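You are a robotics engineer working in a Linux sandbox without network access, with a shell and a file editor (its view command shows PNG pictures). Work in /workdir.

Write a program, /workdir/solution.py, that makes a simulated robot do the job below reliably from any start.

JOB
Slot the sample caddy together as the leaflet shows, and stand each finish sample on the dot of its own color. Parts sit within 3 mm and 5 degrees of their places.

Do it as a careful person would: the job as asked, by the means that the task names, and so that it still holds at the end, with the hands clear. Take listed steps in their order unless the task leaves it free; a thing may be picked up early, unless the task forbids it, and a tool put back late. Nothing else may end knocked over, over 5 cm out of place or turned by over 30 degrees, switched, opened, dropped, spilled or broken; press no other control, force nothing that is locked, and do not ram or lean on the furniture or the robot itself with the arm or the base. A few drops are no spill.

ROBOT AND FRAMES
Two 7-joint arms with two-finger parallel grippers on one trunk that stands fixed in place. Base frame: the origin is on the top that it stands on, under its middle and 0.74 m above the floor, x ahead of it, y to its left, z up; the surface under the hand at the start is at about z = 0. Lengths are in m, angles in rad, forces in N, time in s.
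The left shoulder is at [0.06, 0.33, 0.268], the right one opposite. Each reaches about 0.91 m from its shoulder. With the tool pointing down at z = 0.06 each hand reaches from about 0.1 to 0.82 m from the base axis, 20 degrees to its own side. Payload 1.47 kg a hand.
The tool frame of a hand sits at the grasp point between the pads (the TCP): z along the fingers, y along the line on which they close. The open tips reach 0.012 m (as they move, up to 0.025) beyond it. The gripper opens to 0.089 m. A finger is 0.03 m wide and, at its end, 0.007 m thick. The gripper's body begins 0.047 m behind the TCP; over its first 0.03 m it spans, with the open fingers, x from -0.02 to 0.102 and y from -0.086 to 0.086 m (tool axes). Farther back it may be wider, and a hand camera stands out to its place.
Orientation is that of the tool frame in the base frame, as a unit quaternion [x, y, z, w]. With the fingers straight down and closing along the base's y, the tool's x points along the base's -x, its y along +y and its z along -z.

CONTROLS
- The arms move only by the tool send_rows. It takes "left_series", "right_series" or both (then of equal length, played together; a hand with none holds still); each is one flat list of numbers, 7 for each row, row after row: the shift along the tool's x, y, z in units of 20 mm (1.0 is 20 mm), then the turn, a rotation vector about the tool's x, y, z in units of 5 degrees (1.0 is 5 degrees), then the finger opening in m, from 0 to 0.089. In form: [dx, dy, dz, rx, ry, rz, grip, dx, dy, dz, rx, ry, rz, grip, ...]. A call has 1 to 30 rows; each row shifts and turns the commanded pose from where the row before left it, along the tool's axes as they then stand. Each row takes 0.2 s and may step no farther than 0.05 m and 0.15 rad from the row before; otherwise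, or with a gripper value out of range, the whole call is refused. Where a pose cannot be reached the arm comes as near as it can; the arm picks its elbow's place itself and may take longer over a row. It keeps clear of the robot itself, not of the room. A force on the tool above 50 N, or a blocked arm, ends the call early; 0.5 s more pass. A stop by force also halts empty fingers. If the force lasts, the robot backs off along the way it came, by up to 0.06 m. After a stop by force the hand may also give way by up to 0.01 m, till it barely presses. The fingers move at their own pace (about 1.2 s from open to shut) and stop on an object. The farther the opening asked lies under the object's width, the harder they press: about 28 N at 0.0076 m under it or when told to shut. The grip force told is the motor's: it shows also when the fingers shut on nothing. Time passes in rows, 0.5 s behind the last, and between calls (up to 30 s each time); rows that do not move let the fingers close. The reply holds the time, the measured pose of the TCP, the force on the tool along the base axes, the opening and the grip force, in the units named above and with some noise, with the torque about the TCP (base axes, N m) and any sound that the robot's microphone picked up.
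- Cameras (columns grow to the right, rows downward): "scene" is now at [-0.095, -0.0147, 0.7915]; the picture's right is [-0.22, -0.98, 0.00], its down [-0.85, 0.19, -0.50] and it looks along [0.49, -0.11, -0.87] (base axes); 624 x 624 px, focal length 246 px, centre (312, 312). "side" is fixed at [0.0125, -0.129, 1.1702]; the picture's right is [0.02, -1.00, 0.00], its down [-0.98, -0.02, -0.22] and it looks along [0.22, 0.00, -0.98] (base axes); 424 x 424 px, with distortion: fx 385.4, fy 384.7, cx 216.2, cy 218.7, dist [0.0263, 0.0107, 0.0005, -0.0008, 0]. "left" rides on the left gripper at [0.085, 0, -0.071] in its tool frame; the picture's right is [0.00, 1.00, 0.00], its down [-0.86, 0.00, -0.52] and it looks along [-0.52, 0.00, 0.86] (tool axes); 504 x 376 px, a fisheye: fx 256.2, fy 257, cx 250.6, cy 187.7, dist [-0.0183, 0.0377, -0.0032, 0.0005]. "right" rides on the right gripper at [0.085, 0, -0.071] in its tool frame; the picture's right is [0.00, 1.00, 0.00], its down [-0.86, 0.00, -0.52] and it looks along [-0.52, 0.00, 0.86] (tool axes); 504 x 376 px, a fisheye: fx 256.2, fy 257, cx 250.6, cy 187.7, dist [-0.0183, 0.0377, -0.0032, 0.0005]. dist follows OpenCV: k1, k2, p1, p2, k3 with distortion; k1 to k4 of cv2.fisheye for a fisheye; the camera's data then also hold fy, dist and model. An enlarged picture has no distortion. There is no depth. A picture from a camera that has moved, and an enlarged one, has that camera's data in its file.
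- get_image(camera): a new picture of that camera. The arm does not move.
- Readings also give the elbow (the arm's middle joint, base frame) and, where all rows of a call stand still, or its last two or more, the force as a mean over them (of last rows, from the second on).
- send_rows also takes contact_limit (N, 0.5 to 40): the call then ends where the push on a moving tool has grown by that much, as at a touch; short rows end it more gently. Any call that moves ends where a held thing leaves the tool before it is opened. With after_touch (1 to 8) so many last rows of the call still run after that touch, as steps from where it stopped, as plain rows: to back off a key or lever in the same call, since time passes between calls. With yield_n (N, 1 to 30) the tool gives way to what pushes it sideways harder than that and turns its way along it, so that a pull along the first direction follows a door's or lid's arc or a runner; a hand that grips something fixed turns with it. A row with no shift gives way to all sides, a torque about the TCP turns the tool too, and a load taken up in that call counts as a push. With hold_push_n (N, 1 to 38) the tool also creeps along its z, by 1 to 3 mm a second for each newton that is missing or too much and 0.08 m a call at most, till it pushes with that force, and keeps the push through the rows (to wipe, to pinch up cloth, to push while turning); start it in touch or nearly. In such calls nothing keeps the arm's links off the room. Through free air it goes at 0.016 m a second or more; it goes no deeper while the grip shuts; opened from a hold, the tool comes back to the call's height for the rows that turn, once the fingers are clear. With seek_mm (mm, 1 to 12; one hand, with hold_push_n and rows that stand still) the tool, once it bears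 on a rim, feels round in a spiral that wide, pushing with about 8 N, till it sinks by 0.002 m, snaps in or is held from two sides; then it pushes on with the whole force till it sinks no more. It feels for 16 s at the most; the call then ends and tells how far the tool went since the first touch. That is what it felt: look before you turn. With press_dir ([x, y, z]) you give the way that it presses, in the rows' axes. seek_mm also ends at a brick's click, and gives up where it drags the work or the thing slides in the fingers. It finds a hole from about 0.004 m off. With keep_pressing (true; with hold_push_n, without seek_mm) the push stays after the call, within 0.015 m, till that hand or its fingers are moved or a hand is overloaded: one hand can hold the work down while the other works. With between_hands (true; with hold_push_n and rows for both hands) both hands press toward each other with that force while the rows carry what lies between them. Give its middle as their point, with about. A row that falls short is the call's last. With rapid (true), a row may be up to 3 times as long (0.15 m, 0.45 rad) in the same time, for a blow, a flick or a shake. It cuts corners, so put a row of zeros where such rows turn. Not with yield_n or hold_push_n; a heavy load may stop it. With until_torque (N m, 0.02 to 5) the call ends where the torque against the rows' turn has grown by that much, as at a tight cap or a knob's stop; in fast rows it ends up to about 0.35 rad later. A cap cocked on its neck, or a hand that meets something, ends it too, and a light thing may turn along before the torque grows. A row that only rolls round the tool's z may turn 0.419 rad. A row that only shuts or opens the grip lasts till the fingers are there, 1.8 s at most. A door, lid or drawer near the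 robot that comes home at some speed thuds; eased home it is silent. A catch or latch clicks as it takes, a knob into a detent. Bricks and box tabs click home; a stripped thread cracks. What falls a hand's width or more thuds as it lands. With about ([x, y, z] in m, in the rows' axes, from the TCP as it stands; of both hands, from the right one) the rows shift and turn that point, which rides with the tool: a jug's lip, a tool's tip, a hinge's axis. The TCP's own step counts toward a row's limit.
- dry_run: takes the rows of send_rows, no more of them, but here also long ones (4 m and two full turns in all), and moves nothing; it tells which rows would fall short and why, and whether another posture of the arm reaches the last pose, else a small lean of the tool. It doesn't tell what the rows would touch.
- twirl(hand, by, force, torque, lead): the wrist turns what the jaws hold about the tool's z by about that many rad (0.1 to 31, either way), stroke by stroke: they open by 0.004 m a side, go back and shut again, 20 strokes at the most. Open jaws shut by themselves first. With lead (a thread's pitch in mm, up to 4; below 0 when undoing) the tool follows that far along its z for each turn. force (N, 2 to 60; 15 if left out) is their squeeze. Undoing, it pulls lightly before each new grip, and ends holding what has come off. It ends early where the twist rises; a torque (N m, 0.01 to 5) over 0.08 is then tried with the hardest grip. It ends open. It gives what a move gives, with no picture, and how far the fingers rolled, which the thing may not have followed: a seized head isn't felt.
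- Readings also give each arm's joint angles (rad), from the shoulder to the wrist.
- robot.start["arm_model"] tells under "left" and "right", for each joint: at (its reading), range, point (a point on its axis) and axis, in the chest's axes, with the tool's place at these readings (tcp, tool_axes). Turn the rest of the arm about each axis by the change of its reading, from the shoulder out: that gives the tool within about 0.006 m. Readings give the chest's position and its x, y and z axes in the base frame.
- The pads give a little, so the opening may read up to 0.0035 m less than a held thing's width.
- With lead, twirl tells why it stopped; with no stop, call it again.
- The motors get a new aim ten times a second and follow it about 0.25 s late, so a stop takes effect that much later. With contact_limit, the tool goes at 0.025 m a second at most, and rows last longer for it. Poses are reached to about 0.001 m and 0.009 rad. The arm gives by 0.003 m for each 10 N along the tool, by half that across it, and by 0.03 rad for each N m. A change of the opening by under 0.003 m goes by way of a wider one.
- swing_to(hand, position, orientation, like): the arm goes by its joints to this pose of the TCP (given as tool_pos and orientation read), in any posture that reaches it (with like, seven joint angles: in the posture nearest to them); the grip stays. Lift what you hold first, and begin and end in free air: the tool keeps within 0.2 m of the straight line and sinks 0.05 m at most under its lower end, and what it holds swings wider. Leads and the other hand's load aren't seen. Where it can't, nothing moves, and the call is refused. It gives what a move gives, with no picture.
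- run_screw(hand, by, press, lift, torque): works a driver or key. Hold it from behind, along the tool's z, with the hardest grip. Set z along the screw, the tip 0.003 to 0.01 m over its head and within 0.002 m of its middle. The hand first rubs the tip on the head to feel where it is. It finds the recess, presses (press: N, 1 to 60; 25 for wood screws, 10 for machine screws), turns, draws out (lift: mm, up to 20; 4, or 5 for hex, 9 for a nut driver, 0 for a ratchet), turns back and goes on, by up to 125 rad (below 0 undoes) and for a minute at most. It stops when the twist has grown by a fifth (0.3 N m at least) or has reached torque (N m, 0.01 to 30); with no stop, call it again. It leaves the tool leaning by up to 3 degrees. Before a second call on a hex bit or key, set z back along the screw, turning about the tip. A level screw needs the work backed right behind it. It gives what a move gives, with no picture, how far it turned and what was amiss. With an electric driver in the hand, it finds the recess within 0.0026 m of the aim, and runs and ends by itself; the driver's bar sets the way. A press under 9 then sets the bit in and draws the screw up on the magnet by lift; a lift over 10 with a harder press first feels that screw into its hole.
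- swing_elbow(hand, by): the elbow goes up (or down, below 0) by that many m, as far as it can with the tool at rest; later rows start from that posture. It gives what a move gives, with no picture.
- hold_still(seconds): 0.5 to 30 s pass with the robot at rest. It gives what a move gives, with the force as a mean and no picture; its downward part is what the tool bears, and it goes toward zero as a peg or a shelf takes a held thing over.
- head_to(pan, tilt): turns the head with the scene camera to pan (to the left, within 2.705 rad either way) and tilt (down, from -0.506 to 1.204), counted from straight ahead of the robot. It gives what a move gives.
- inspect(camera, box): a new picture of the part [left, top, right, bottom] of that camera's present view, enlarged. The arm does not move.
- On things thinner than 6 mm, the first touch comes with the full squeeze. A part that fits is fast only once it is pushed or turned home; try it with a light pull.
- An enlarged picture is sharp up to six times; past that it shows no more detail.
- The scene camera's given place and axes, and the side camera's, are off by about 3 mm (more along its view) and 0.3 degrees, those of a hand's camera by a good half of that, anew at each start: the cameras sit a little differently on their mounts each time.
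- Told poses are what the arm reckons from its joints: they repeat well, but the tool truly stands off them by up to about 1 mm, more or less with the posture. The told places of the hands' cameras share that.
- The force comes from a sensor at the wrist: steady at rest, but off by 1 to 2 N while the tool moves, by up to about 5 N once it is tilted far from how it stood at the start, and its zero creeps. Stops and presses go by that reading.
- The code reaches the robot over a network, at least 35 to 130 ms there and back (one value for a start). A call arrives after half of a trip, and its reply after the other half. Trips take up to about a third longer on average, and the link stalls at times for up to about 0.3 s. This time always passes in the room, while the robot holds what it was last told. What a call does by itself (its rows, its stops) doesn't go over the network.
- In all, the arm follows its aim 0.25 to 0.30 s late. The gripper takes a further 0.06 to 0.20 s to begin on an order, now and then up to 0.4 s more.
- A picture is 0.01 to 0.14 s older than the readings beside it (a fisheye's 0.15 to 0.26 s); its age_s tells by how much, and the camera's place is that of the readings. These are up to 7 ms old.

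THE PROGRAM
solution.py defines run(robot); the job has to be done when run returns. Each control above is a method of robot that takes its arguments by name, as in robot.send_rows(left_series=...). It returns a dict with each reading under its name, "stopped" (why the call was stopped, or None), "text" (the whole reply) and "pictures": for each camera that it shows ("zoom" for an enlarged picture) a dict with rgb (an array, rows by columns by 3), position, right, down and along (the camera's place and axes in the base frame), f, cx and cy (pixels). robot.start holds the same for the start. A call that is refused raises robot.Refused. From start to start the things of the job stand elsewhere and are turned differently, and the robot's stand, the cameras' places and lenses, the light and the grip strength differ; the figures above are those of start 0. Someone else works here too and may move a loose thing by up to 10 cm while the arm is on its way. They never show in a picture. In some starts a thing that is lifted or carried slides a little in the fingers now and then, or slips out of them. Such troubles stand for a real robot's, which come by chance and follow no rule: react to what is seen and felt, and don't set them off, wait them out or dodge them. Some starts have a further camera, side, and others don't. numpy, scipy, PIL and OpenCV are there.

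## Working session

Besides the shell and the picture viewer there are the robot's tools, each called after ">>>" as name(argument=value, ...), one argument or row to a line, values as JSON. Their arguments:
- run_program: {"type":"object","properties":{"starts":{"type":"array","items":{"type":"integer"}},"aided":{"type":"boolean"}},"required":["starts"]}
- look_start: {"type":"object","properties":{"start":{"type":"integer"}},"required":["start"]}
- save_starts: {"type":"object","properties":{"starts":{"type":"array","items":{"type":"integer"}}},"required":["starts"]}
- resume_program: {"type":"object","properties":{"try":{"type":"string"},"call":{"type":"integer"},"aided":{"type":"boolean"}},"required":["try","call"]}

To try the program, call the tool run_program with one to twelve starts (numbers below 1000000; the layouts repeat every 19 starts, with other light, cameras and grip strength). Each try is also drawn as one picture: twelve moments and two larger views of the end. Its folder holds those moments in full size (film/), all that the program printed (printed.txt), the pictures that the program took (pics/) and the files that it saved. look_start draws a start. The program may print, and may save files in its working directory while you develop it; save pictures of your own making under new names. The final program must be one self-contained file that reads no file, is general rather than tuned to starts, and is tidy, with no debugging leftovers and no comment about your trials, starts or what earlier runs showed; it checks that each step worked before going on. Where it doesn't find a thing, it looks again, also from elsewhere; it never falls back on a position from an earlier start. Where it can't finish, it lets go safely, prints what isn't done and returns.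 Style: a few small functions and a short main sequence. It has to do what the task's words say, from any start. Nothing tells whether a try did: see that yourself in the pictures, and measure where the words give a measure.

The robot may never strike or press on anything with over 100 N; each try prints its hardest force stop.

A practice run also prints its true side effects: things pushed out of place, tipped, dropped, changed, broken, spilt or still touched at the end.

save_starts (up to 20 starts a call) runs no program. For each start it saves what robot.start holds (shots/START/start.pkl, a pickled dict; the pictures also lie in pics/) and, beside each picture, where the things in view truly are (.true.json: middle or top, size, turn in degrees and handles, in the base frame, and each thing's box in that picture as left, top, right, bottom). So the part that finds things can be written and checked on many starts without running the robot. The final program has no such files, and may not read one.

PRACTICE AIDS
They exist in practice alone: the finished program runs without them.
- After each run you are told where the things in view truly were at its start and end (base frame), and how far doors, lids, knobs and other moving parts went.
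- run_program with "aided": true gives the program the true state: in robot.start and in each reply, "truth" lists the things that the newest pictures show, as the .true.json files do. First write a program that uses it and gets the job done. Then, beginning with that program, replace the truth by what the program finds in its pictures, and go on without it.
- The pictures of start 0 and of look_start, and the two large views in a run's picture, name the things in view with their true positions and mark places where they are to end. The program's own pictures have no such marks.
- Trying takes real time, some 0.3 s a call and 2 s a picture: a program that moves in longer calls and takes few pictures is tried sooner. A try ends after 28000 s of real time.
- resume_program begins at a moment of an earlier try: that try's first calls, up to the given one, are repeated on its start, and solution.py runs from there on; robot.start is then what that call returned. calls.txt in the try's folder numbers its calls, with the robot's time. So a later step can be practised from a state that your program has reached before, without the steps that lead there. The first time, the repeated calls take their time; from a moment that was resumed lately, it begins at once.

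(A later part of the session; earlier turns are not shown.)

View /workdir/view/a.png

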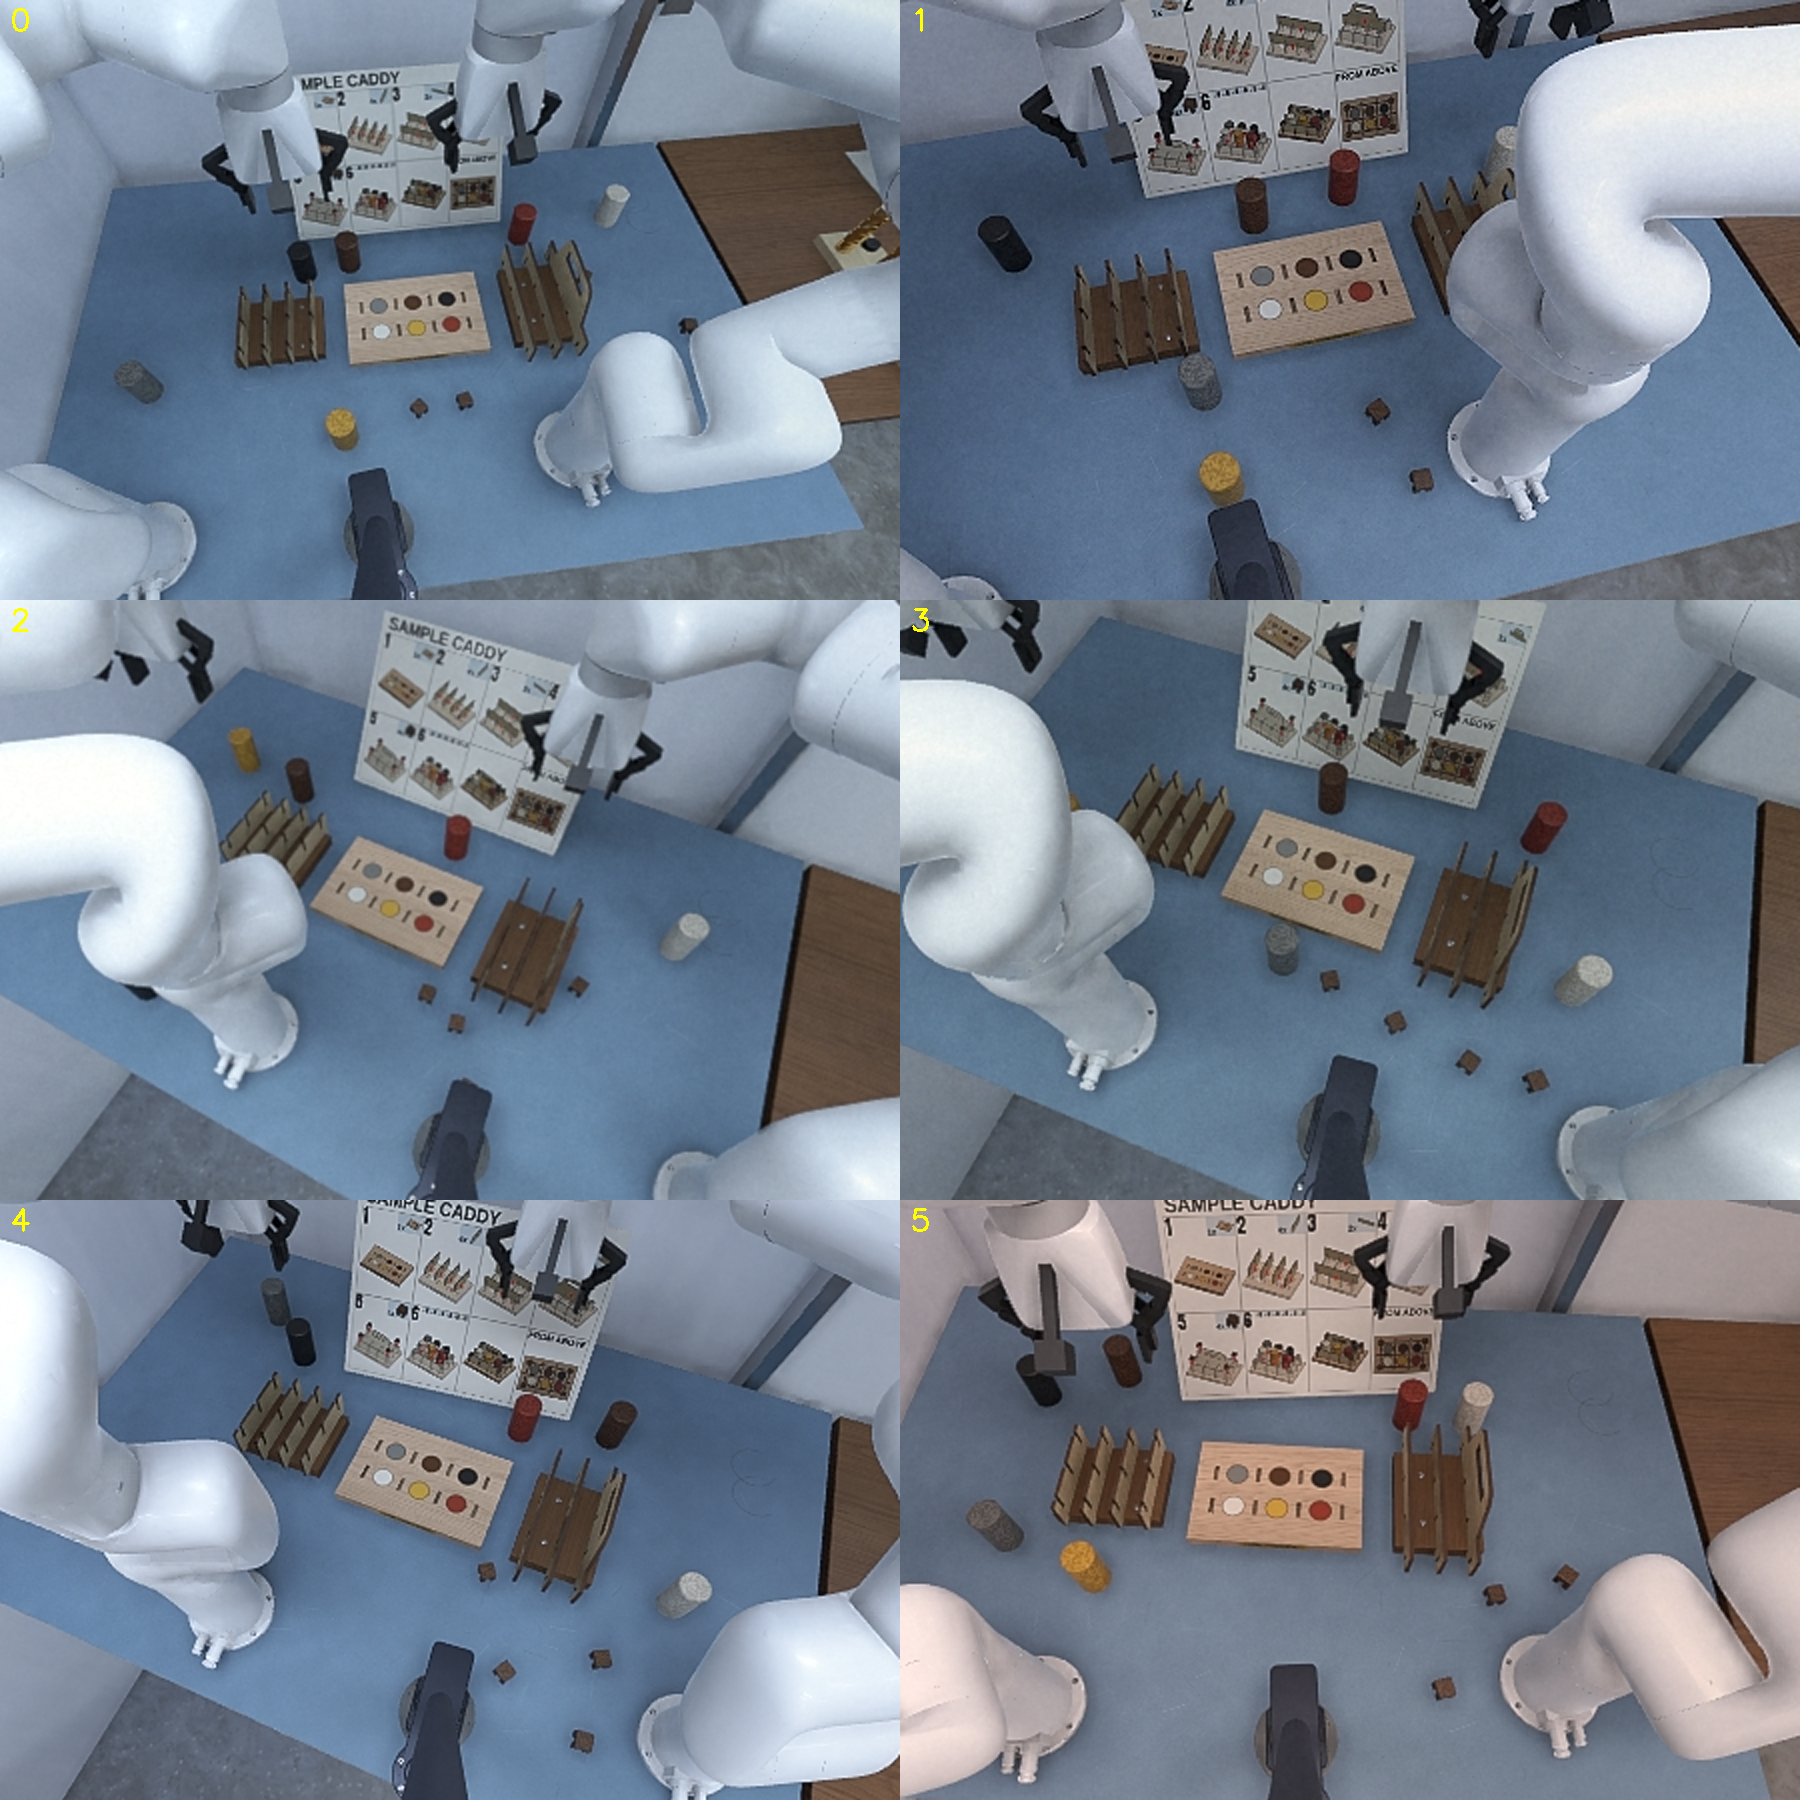

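View /workdir/view/b.png

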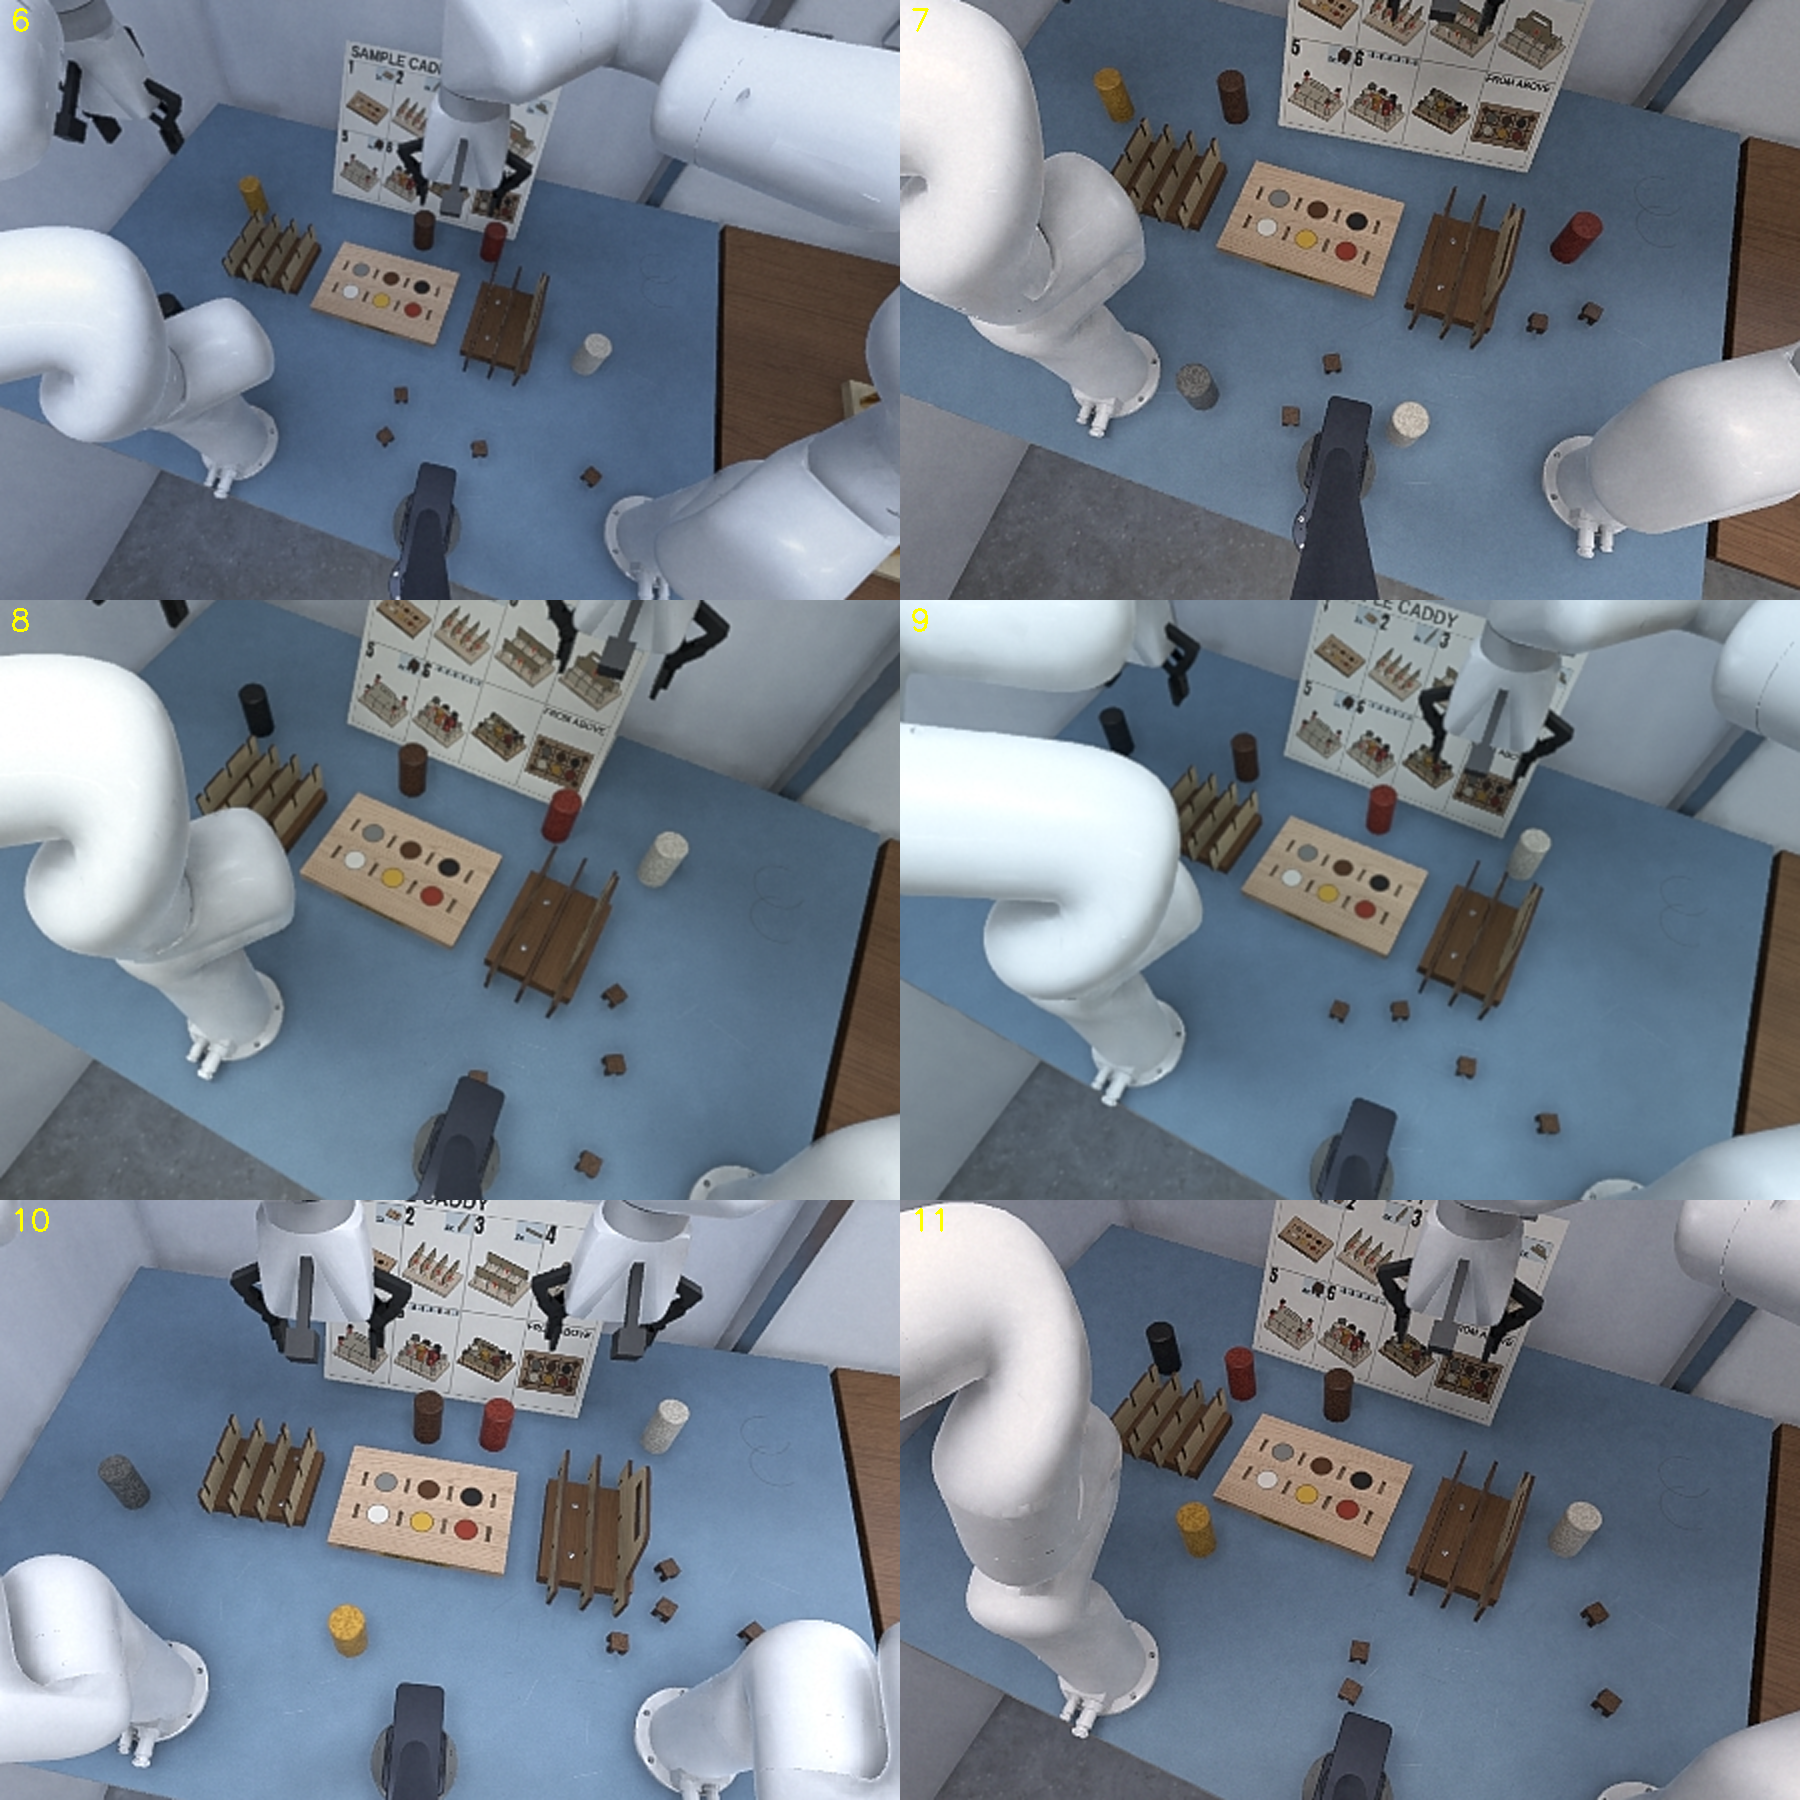

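```bash
cd /workdir; cat > truth.py <<'E'
import json,glob,numpy as np
def truth(i):
    T={}
    for f in glob.glob(f'/workdir/shots/{i}/pics/*.true.json'):
        for t in json.load(open(f))['things']:
            T[(t['name'],tuple(t['centre']))]=t
    return list(T.values())
if __name__=='__main__':
  for i in range(19):
    T=truth(i)
    D=sorted([t for t in T if t['name']=='short divider'],key=lambda t:t['centre'][1])
    L=sorted([t for t in T if t['name'] in('long side','handle panel')],key=lambda t:t['centre'][1])
    print(i,'div',[(t['centre'][:2],t['yaw']) for t in D[:1]+D[-1:]],len(D),'long',[(t['name'][0],t['centre'][:2],t['yaw']) for t in L])
    print('    clips',[(*t['centre'][:2],t['yaw']) for t in T if t['name']=='corner clip'])
    print('    samples',[(t['name'].split()[0],*t['centre'][:2]) for t in T if 'sample' in t['name']], {t['name'] for t in T if t['name'] not in ('short divider','long side','handle panel','corner clip') and 'sample' not in t['name']})
E
python3 truth.py
```

```text
0 div [([0.372, 0.048], -6.0), ([0.384, 0.167], -6.0)] 4 long [('h', [0.323, -0.415], -6.0), ('l', [0.328, -0.37], -6.0), ('l', [0.333, -0.325], -6.0)]
    clips [(0.179, -0.102, 117.0), (0.223, -0.62, -20.0), (0.175, -0.18, 96.0), (0.368, -0.478, -131.0)]
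    samples [('white', 0.504, -0.585), ('yellow', 0.16, 0.026), ('red', 0.499, -0.391), ('grey', 0.315, 0.342), ('brown', 0.507, -0.04)] set()
1 div [([0.372, -0.002], -6.0), ([0.384, 0.117], -6.0)] 4 long [('h', [0.323, -0.465], -6.0), ('l', [0.328, -0.42], -6.0), ('l', [0.333, -0.375], -6.0)]
    clips [(0.15, -0.205, -72.0), (0.12, -0.506, -1.0), (0.051, -0.222, -9.0), (0.155, -0.431, 42.0)]
    samples [('white', 0.463, -0.536), ('yellow', 0.12, 0.003), ('red', 0.501, -0.288), ('grey', 0.247, -0.004), ('brown', 0.494, -0.145)] set()
2 div [([0.372, 0.398], -6.0), ([0.384, 0.517], -6.0)] 4 long [('h', [0.323, -0.065], -6.0), ('l', [0.328, -0.02], -6.0), ('l', [0.333, 0.025], -6.0)]
    clips [(0.205, 0.106, -94.0), (0.302, -0.113, 159.0), (0.088, 0.004, -12.0), (0.176, 0.048, -173.0)]
    samples [('white', 0.431, -0.247), ('yellow', 0.553, 0.617), ('red', 0.493, 0.154), ('grey', 0.389, 0.653), ('brown', 0.519, 0.478)] set()
3 div [([0.372, 0.298], -6.0), ([0.384, 0.417], -6.0)] 4 long [('h', [0.323, -0.165], -6.0), ('l', [0.328, -0.12], -6.0), ('l', [0.333, -0.075], -6.0)]
    clips [(0.195, 0.058, 117.0), (0.16, -0.042, -54.0), (0.132, -0.145, -25.0), (0.131, -0.232, 122.0)]
    samples [('white', 0.272, -0.272), ('yellow', 0.339, 0.508), ('red', 0.511, -0.199), ('grey', 0.21, 0.13), ('brown', 0.5, 0.131)] set()
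4 div [([0.372, 0.298], -6.0), ([0.384, 0.417], -6.0)] 4 long [('h', [0.323, -0.165], -6.0), ('l', [0.328, -0.12], -6.0), ('l', [0.333, -0.075], -6.0)]
    clips [(0.082, -0.078, -39.0), (0.023, -0.196, 89.0), (0.138, -0.205, -159.0), (0.221, -0.021, -65.0)]
    samples [('white', 0.254, -0.298), ('yellow', 0.199, 0.592), ('red', 0.499, -0.019), ('grey', 0.634, 0.489), ('brown', 0.53, -0.169)] set()
5 div [([0.372, 0.198], -6.0), ([0.384, 0.317], -6.0)] 4 long [('h', [0.323, -0.265], -6.0), ('l', [0.328, -0.22], -6.0), ('l', [0.333, -0.175], -6.0)]
    clips [(0.057, -0.191, -169.0), (0.18, -0.281, -82.0), (0.195, -0.454, -152.0), (0.203, -0.386, 46.0)]
    samples [('white', 0.477, -0.293), ('yellow', 0.233, 0.276), ('red', 0.488, -0.196), ('grey', 0.302, 0.41), ('brown', 0.598, 0.261)] set()
6 div [([0.422, 0.348], -6.0), ([0.434, 0.467], -6.0)] 4 long [('h', [0.373, -0.115], -6.0), ('l', [0.378, -0.07], -6.0), ('l', [0.383, -0.025], -6.0)]
    clips [(0.137, -0.061, 108.0), (0.121, 0.095, 53.0), (0.199, 0.086, 16.0), (0.134, -0.243, -124.0)]
    samples [('white', 0.338, -0.225), ('yellow', 0.556, 0.495), ('red', 0.55, -0.023), ('grey', 0.252, 0.422), ('brown', 0.547, 0.12)] set()
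7 div [([0.372, 0.298], -6.0), ([0.384, 0.417], -6.0)] 4 long [('h', [0.323, -0.165], -6.0), ('l', [0.328, -0.12], -6.0), ('l', [0.333, -0.075], -6.0)]
    clips [(0.142, 0.035, 22.0), (0.304, -0.315, 70.0), (0.271, -0.241, -91.0), (0.056, 0.074, 101.0)]
    samples [('white', 0.073, -0.077), ('yellow', 0.506, 0.486), ('red', 0.406, -0.275), ('grey', 0.059, 0.202), ('brown', 0.547, 0.293)] set()
8 div [([0.372, 0.398], -6.0), ([0.384, 0.517], -6.0)] 4 long [('h', [0.323, -0.065], -6.0), ('l', [0.328, -0.02], -6.0), ('l', [0.333, 0.025], -6.0)]
    clips [(0.055, -0.149, -7.0), (0.274, -0.127, 144.0), (0.182, -0.149, 27.0), (0.096, 0.004, -163.0)]
    samples [('white', 0.491, -0.135), ('yellow', 0.354, 0.734), ('red', 0.51, 0.02), ('grey', 0.208, 0.351), ('brown', 0.507, 0.259)] set()
9 div [([0.422, 0.348], -6.0), ([0.434, 0.467], -6.0)] 4 long [('h', [0.373, -0.115], -6.0), ('l', [0.378, -0.07], -6.0), ('l', [0.383, -0.025], -6.0)]
    clips [(0.201, 0.085, 86.0), (0.153, -0.216, 111.0), (0.232, 0.005, 26.0), (0.187, -0.101, -83.0)]
    samples [('white', 0.546, -0.107), ('yellow', 0.284, 0.413), ('red', 0.549, 0.137), ('grey', 0.37, 0.66), ('brown', 0.575, 0.396)] set()
10 div [([0.372, 0.198], -6.0), ([0.384, 0.317], -6.0)] 4 long [('h', [0.323, -0.265], -6.0), ('l', [0.328, -0.22], -6.0), ('l', [0.333, -0.175], -6.0)]
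    clips [(0.226, -0.319, 148.0), (0.202, -0.431, -141.0), (0.286, -0.329, -64.0), (0.174, -0.253, 176.0)]
    samples [('white', 0.513, -0.338), ('yellow', 0.147, 0.096), ('red', 0.491, -0.083), ('grey', 0.338, 0.446), ('brown', 0.496, 0.021)] set()
11 div [([0.422, 0.348], -6.0), ([0.434, 0.467], -6.0)] 4 long [('h', [0.373, -0.115], -6.0), ('l', [0.378, -0.07], -6.0), ('l', [0.383, -0.025], -6.0)]
    clips [(0.172, 0.031, 97.0), (0.318, -0.252, -47.0), (0.204, -0.275, -116.0), (0.12, 0.028, 78.0)]
    samples [('white', 0.419, -0.203), ('yellow', 0.261, 0.288), ('red', 0.547, 0.332), ('grey', 0.303, 0.661), ('brown', 0.552, 0.172)] set()
12 div [([0.372, 0.198], -6.0), ([0.384, 0.317], -6.0)] 4 long [('h', [0.323, -0.265], -6.0), ('l', [0.328, -0.22], -6.0), ('l', [0.333, -0.175], -6.0)]
    clips [(0.061, -0.219, 23.0), (0.26, -0.446, 177.0), (0.172, -0.089, -27.0), (0.073, -0.166, -159.0)]
    samples [('white', 0.306, -0.39), ('yellow', 0.467, 0.376), ('red', 0.495, -0.052), ('grey', 0.164, 0.306), ('brown', 0.554, 0.25)] set()
13 div [([0.372, 0.098], -6.0), ([0.384, 0.217], -6.0)] 4 long [('h', [0.323, -0.365], -6.0), ('l', [0.328, -0.32], -6.0), ('l', [0.333, -0.275], -6.0)]
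    clips [(0.151, -0.248, -86.0), (0.167, -0.067, -168.0), (0.179, -0.335, -139.0)]
    samples [('white', 0.321, -0.555), ('yellow', 0.252, 0.312), ('red', 0.294, -0.449), ('grey', 0.217, 0.207), ('brown', 0.202, 0.055), ('black', 0.517, 0.282)] set()
14 div [([0.322, 0.048], -6.0), ([0.334, 0.167], -6.0)] 4 long [('h', [0.273, -0.415], -6.0), ('l', [0.278, -0.37], -6.0), ('l', [0.283, -0.325], -6.0)]
    clips [(0.231, -0.521, 122.0), (0.043, -0.152, -146.0), (-0.046, -0.45, -1.0)]
    samples [('white', 0.183, -0.643), ('yellow', 0.209, 0.188), ('red', 0.112, -0.097), ('grey', 0.283, 0.283), ('brown', 0.454, -0.102), ('black', 0.46, 0.262)] set()
15 div [([0.372, 0.198], -6.0), ([0.384, 0.317], -6.0)] 4 long [('h', [0.323, -0.265], -6.0), ('l', [0.328, -0.22], -6.0), ('l', [0.333, -0.175], -6.0)]
    clips [(0.175, -0.175, -65.0), (0.078, -0.154, -41.0), (0.116, -0.224, 23.0), (0.204, -0.39, -151.0)]
    samples [('white', 0.442, -0.397), ('yellow', 0.638, 0.277), ('red', 0.524, -0.316), ('grey', 0.23, 0.347), ('brown', 0.514, 0.29)] set()
16 div [([0.422, 0.348], -6.0), ([0.434, 0.467], -6.0)] 4 long [('h', [0.373, -0.115], -6.0), ('l', [0.378, -0.07], -6.0), ('l', [0.383, -0.025], -6.0)]
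    clips [(0.121, -0.102, -163.0), (0.197, -0.135, 102.0), (0.044, -0.121, 145.0), (0.237, -0.332, 52.0)]
    samples [('white', 0.464, -0.205), ('yellow', 0.347, 0.581), ('red', 0.259, 0.139), ('grey', 0.565, 0.555), ('brown', 0.545, 0.363)] set()
17 div [([0.372, 0.248], -6.0), ([0.384, 0.367], -6.0)] 4 long [('h', [0.323, -0.215], -6.0), ('l', [0.328, -0.17], -6.0), ('l', [0.333, -0.125], -6.0)]
    clips [(0.122, -0.16, 141.0), (0.21, -0.059, -168.0), (0.234, -0.322, 174.0), (0.171, -0.242, 126.0)]
    samples [('white', 0.3, -0.333), ('yellow', 0.251, 0.386), ('red', 0.482, -0.357), ('grey', 0.499, 0.246), ('brown', 0.498, 0.028)] set()
18 div [([0.372, 0.298], -6.0), ([0.384, 0.417], -6.0)] 4 long [('h', [0.323, -0.165], -6.0), ('l', [0.328, -0.12], -6.0), ('l', [0.333, -0.075], -6.0)]
    clips [(0.127, -0.151, 100.0), (0.115, -0.22, -165.0), (0.13, 0.033, 94.0), (0.12, -0.1, 26.0)]
    samples [('white', 0.446, -0.224), ('yellow', 0.528, 0.407), ('red', 0.186, 0.057), ('grey', 0.249, 0.428), ('brown', 0.497, 0.269)] set()
```

```bash
cd /workdir; cat > solution.py <<'E'
import numpy as np, pickle
from scipy.spatial.transform import Rotation as Rot
from PIL import Image
def down(yaw):
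    return Rot.from_euler('z',yaw)*Rot.from_quat([0,1,0,0])
class A:
    def __init__(s,robot,h):
        s.r=robot;s.h=h;s.last=robot.start
    def pose(s): return np.array(s.last[s.h+'_tool_pos']),Rot.from_quat(s.last[s.h+'_orientation'])
    def move(s,p,R,g=0.089,**k):
        p0,R0=s.pose();p=np.array(p,float)
        rv=(R0.inv()*R).as_rotvec()
        n=int(max(1,np.ceil(np.linalg.norm(p-p0)/0.04),np.ceil(np.linalg.norm(rv)/0.14)))
        rows=[]
        for i in range(n):
            Ri=R0*Rot.from_rotvec(rv*i/n)
            rows+=list(Ri.inv().apply((p-p0)/n)/0.02)+list(np.degrees(rv/n)/5)+[g]
        s.last=s.r.send_rows(**{s.h+'_series':[float(x) for x in rows]},**k)
        print(s.last['text'],list(s.last['pictures']))
        return s.last
def save(r,name):
    for c,p in r['pictures'].items():
        Image.fromarray(p['rgb']).save(f'{name}_{c}.png'); pickle.dump(p,open(f'{name}_{c}.pkl','wb'))
def run(robot):
    L=A(robot,'left');R=A(robot,'right')
    L.move([0.35,0.55,0.33],down(0))
    R.move([0.35,-0.55,0.33],down(0))
    r=robot.head_to(pan=0,tilt=0.9)
    print(r['text'],list(r['pictures']))
    r=robot.get_image(camera='scene');save(r,'s')
    p=r['pictures']['scene']
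    def proj(X):
        d=np.array(X)-p['position'];z=d@p['along'];return p['cx']+p['f']*(d@p['right'])/z,p['cy']+p['f']*(d@p['down'])/z
    for nm,X,w in [('leaf',[0.66,0.0,0.15],75),('base',[0.35,0.02,0.0],52),('rackL',[0.38,0.26,0.03],45),('rackR',[0.33,-0.22,0.05],52)]:
        u,v=proj(X)
        r=robot.inspect(camera='scene',box=[int(u-w),int(v-w),int(u+w),int(v+w)]);save(r,nm)
        print(r['text'],{k:(v if k!='rgb' else v.shape) for k,v in r['pictures']['zoom'].items()})
    # leaflet from the hand camera
    R.move([0.42,0.0,0.28],down(0)*Rot.from_euler('y',-0.5))
    r=robot.get_image(camera='right');save(r,'hand')
    for i,b in enumerate([[100,0,260,120],[240,0,400,120],[100,100,260,220],[240,100,400,220]]):
        r=robot.inspect(camera='right',box=b);save(r,f'h{i}')
        print({k:(v if k!='rgb' else v.shape) for k,v in r['pictures']['zoom'].items()})
E
```

```text
(no output)
```

>>> run_program(
  starts=[12],
  aided=true,
)

```text
start 12: the program ran to its end; ended at 14 s after 14 calls; force stops 0; side effects: none; picture: runs/002_start12/film.png
truly, at the start (base frame, m): short divider middle [0.372, 0.198, 0.036], turned -6.0 degrees; short divider middle [0.376, 0.237, 0.036], turned -6.0 degrees; short divider middle [0.38, 0.277, 0.036], turned -6.0 degrees; short divider middle [0.384, 0.317, 0.036], turned -6.0 degrees; long side middle [0.333, -0.175, 0.031], turned -6.0 degrees; long side middle [0.328, -0.22, 0.031], turned -6.0 degrees; handle panel middle [0.323, -0.265, 0.069], turned -6.0 degrees; corner clip middle [0.061, -0.219, 0.011], turned 23.0 degrees; corner clip middle [0.26, -0.446, 0.011], turned 177.0 degrees; corner clip middle [0.172, -0.089, 0.011], turned -27.0 degrees; corner clip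 middle [0.073, -0.166, 0.011], turned -159.0 degrees; white finish sample middle [0.306, -0.39, 0.04], turned 96.0 degrees; yellow finish sample middle [0.467, 0.376, 0.04], turned -146.0 degrees; red finish sample middle [0.495, -0.052, 0.04], turned 59.0 degrees; grey finish sample middle [0.164, 0.306, 0.04], turned 17.0 degrees; brown finish sample middle [0.554, 0.25, 0.04], turned 76.0 degrees
truly, at the end (base frame, m): short divider middle [0.372, 0.198, 0.036], turned -6.0 degrees; short divider middle [0.376, 0.237, 0.036], turned -6.0 degrees; short divider middle [0.38, 0.277, 0.036], turned -6.0 degrees; short divider middle [0.384, 0.317, 0.036], turned -6.0 degrees; long side middle [0.333, -0.175, 0.031], turned -6.0 degrees; long side middle [0.328, -0.22, 0.031], turned -6.0 degrees; handle panel middle [0.323, -0.265, 0.069], turned -6.0 degrees; corner clip middle [0.061, -0.219, 0.011], turned 23.0 degrees; corner clip middle [0.26, -0.446, 0.011], turned 177.0 degrees; corner clip middle [0.172, -0.089, 0.011], turned -27.0 degrees; corner clip middle [0.073, -0.166, 0.011], turned -159.0 degrees; white finish sample middle [0.306, -0.39, 0.04], turned 96.0 degrees; yellow finish sample middle [0.467, 0.376, 0.04], turned -146.0 degrees; red finish sample middle [0.495, -0.052, 0.04], turned 59.0 degrees; grey finish sample middle [0.164, 0.306, 0.04], turned 17.0 degrees; brown finish sample middle [0.554, 0.25, 0.04], turned 76.0 degrees
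ght': array([ 2.e-04, -1.e+00,  0.e+00]), 'down': array([-7.832e-01, -2.000e-04, -6.218e-01]), 'along': array([ 6.218e-01,  1.000e-04, -7.832e-01]), 'f': 1711.9, 'cx': 811.2, 'cy': 90.1, 'age_s': 0.03, 'rgb': (624, 624, 3)}
6.00 times; it has an f, cx and cy of its own {'position': array([-8.450e-02,  1.000e-04,  8.021e-01]), 'right': array([ 2.e-04, -1.e+00,  0.e+00]), 'down': array([-7.832e-01, -2.000e-04, -6.218e-01]), 'along': array([ 6.218e-01,  1.000e-04, -7.832e-01]), 'f': 1481.5, 'cx': -72.0, 'cy': 66.0, 'age_s': 0.02, 'rgb': (624, 624, 3)}
clock: 12.5
left_tool_pos: [0.3652, 0.5186, 0.3271]
left_orientation: [0.008, 1.0, 0.007, 0.0]
left_ft_force: [0.0, 0.2, 0.1]
left_moment: [-0.04, 0.01, 0.0]
left_finger_gap: 0.0888
left_finger_force: 0.1
left_joint angles: [0.949, -0.998, -0.897, 2.093, -0.747, 1.759, -2.971]
left_elbow: [-0.0399, 0.54, 0.4542]
right_tool_pos: [0.4217, -0.0009, 0.2806]
right_orientation: [0.001, 0.969, -0.002, 0.247]
right_ft_force: [-0.2, 0.1, -0.2]
right_moment: [-0.01, -0.03, 0.03]
right_finger_gap: 0.0888
right_finger_force: 0.0
right_joint angles: [1.667, -0.248, -0.726, 2.194, -0.716, 0.946, -1.833]
right_elbow: [0.0981, -0.36, 0.562]
right joints allow a turn about the tool's z of: [4.887, -1.396]
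chest position: [-0.0, 0.0001, 0.268]
chest axes: [[1.0, 0.0, 0.0], [0.0, 1.0, 0.0], [0.0, 0.0, 1.0]]
head pan, tilt: [0.0, 0.901]
hardest press of base, trunk or arm so far: 61 N
stops so far: 1 []
{'position': array([ 0.3139, -0.0004,  0.3007]), 'right': array([ 0.0034,  1.    , -0.0034]), 'down': array([0.5025, 0.0012, 0.8645]), 'along': array([ 0.8645, -0.0047, -0.5025]), 'f': 571.2, 'cx': 478.1, 'cy': 626.0, 'age_s': 0.188, 'rgb': (504, 504, 3)}
{'position': array([ 3.138e-01, -3.000e-04,  3.006e-01]), 'right': array([ 0.0032,  1.    , -0.0037]), 'down': array([0.5025, 0.0015, 0.8645]), 'along': array([ 0.8645, -0.0046, -0.5025]), 'f': 573.5, 'cx': 28.8, 'cy': 626.6, 'age_s': 0.199, 'rgb': (504, 504, 3)}
{'position': array([ 3.138e-01, -3.000e-04,  3.005e-01]), 'right': array([ 0.0032,  1.    , -0.0038]), 'down': array([0.5026, 0.0016, 0.8645]), 'along': array([ 0.8645, -0.0047, -0.5026]), 'f': 683.3, 'cx': 477.8, 'cy': 341.5, 'age_s': 0.183, 'rgb': (504, 504, 3)}
{'position': array([ 3.138e-01, -3.000e-04,  3.005e-01]), 'right': array([ 0.0033,  1.    , -0.0038]), 'down': array([0.5026, 0.0016, 0.8645]), 'along': array([ 0.8645, -0.0047, -0.5025]), 'f': 685.2, 'cx': 29.3, 'cy': 341.6, 'age_s': 0.19, 'rgb': (504, 504, 3)}
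```

```bash
cd /workdir/runs/002_start12; ls . pics film; cat calls.txt; head -60 printed.txt; python3 -c "
from PIL import Image
import numpy as np
a=[np.array(Image.open(f'{n}_zoom.png')) for n in ['leaf','base','rackL','rackR']]
Image.fromarray(np.vstack([np.hstack(a[:2]),np.hstack(a[2:])])).save('/workdir/view/a.png')
a=[np.array(Image.open(f'h{n}_zoom.png')) for n in range(4)]
Image.fromarray(np.vstack([np.hstack(a[:2]),np.hstack(a[2:])])).save('/workdir/view/b.png')
"
```

```text
.:
base_zoom.pkl
base_zoom.png
calls.txt
film
film.png
h0_zoom.pkl
h0_zoom.png
h1_zoom.pkl
h1_zoom.png
h2_zoom.pkl
h2_zoom.png
h3_zoom.pkl
h3_zoom.png
hand_right.pkl
hand_right.png
leaf_zoom.pkl
leaf_zoom.png
pics
printed.txt
rackL_zoom.pkl
rackL_zoom.png
rackR_zoom.pkl
rackR_zoom.png
s_scene.pkl
s_scene.png
solution.py

film:
00_0s.png
01_0s.png
02_5s.png
03_5s.png
04_5s.png
05_6s.png
06_6s.png
07_12s.png
08_12s.png
09_12s.png
10_14s.png
11_14s.png

pics:
000_left.json
000_left.png
000_right.json
000_right.png
000_scene.json
000_scene.png
000_side.json
000_side.png
005_scene.json
005_scene.png
006_zoom.json
006_zoom.png
007_zoom.json
007_zoom.png
008_zoom.json
008_zoom.png
009_zoom.json
009_zoom.png
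012_right.json
012_right.png
013_zoom.json
013_zoom.png
014_zoom.json
014_zoom.png
015_zoom.json
015_zoom.png
016_zoom.json
016_zoom.png
1 2.7 s send_rows
2 5.1 s send_rows
3 6.4 s head_to
4 6.5 s get_image
5 6.8 s inspect
6 7.2 s inspect
7 7.5 s inspect
8 7.9 s inspect
9 12.5 s send_rows
10 12.6 s get_image
11 12.8 s inspect
12 13.1 s inspect
13 13.3 s inspect
14 13.6 s inspect
clock: 2.7
left_tool_pos: [0.3653, 0.5186, 0.3272]
left_orientation: [0.008, 1.0, 0.007, 0.0]
left_ft_force: [0.1, 0.2, -0.2]
left_moment: [-0.03, 0.02, 0.0]
left_finger_gap: 0.0888
left_finger_force: 0.0
left_joint angles: [0.951, -0.998, -0.897, 2.093, -0.747, 1.759, -2.971]
left_elbow: [-0.039, 0.54, 0.454]
right_tool_pos: [0.5489, -0.33, 0.3057]
right_orientation: [0.0, 1.0, 0.0, 0.0]
right_ft_force: [-0.2, 0.2, 0.1]
right_moment: [-0.03, -0.02, 0.0]
right_finger_gap: 0.0888
right_finger_force: 0.0
right_joint angles: [1.897, -0.859, -1.321, 1.716, -0.827, 1.663, -2.543]
right_elbow: [0.1769, -0.516, 0.469]
left joints allow a turn about the tool's z of: [0.524, -6.283]
the left forearm leant on something, up to 61 N
chest position: [-0.0, 0.0001, 0.268]
chest axes: [[1.0, 0.0, 0.0], [0.0, 1.0, 0.0], [0.0, 0.0, 1.0]]
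head pan, tilt: [0.047, 1.189]
hardest press of base, trunk or arm so far: 61 N
stops so far: 1
stopped in row 6 (left hand): the arm was blocked (forearm on something outside); the commanded pose is now the measured one []
clock: 5.1
left_tool_pos: [0.3652, 0.5186, 0.3271]
left_orientation: [0.008, 1.0, 0.007, 0.0]
left_ft_force: [0.0, 0.1, 0.0]
left_moment: [-0.02, 0.01, 0.0]
left_finger_gap: 0.0888
left_finger_force: 0.1
left_joint angles: [0.949, -1.0, -0.897, 2.093, -0.747, 1.759, -2.971]
left_elbow: [-0.0399, 0.54, 0.4542]
right_tool_pos: [0.3501, -0.5502, 0.3304]
right_orientation: [-0.001, 1.0, 0.0, 0.0]
right_ft_force: [-0.1, 0.0, -0.4]
right_moment: [0.0, -0.02, 0.0]
right_finger_gap: 0.0888
right_finger_force: 0.1
right_joint angles: [1.08, -1.213, -0.878, 2.033, -0.894, 1.96, -2.902]
right_elbow: [-0.0281, -0.5811, 0.4021]
right joints allow a turn about the tool's z of: [6.283, -0.524]
chest position: [-0.0, 0.0001, 0.268]
chest axes: [[1.0, -0.0002, 0.0], [0.0002, 1.0, 0.0], [0.0, 0.0, 1.0]]
head pan, tilt: [0.047, 1.189]
hardest press of base, trunk or arm so far: 61 N
stops so far: 1 []
clock: 6.4
left_tool_pos: [0.3651, 0.5187, 0.3271]
left_orientation: [0.008, 1.0, 0.007, 0.0]
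left_ft_force: [-0.1, 0.1, -0.1]
left_moment: [-0.01, -0.01, 0.0]
left_finger_gap: 0.0888
left_finger_force: 0.1
left_joint angles: [0.949, -1.0, -0.897, 2.093, -0.747, 1.759, -2.971]
left_elbow: [-0.0399, 0.54, 0.4542]
right_tool_pos: [0.3502, -0.5501, 0.3303]
right_orientation: [0.0, 1.0, -0.001, 0.0]
right_ft_force: [-0.2, 0.0, 0.1]
```

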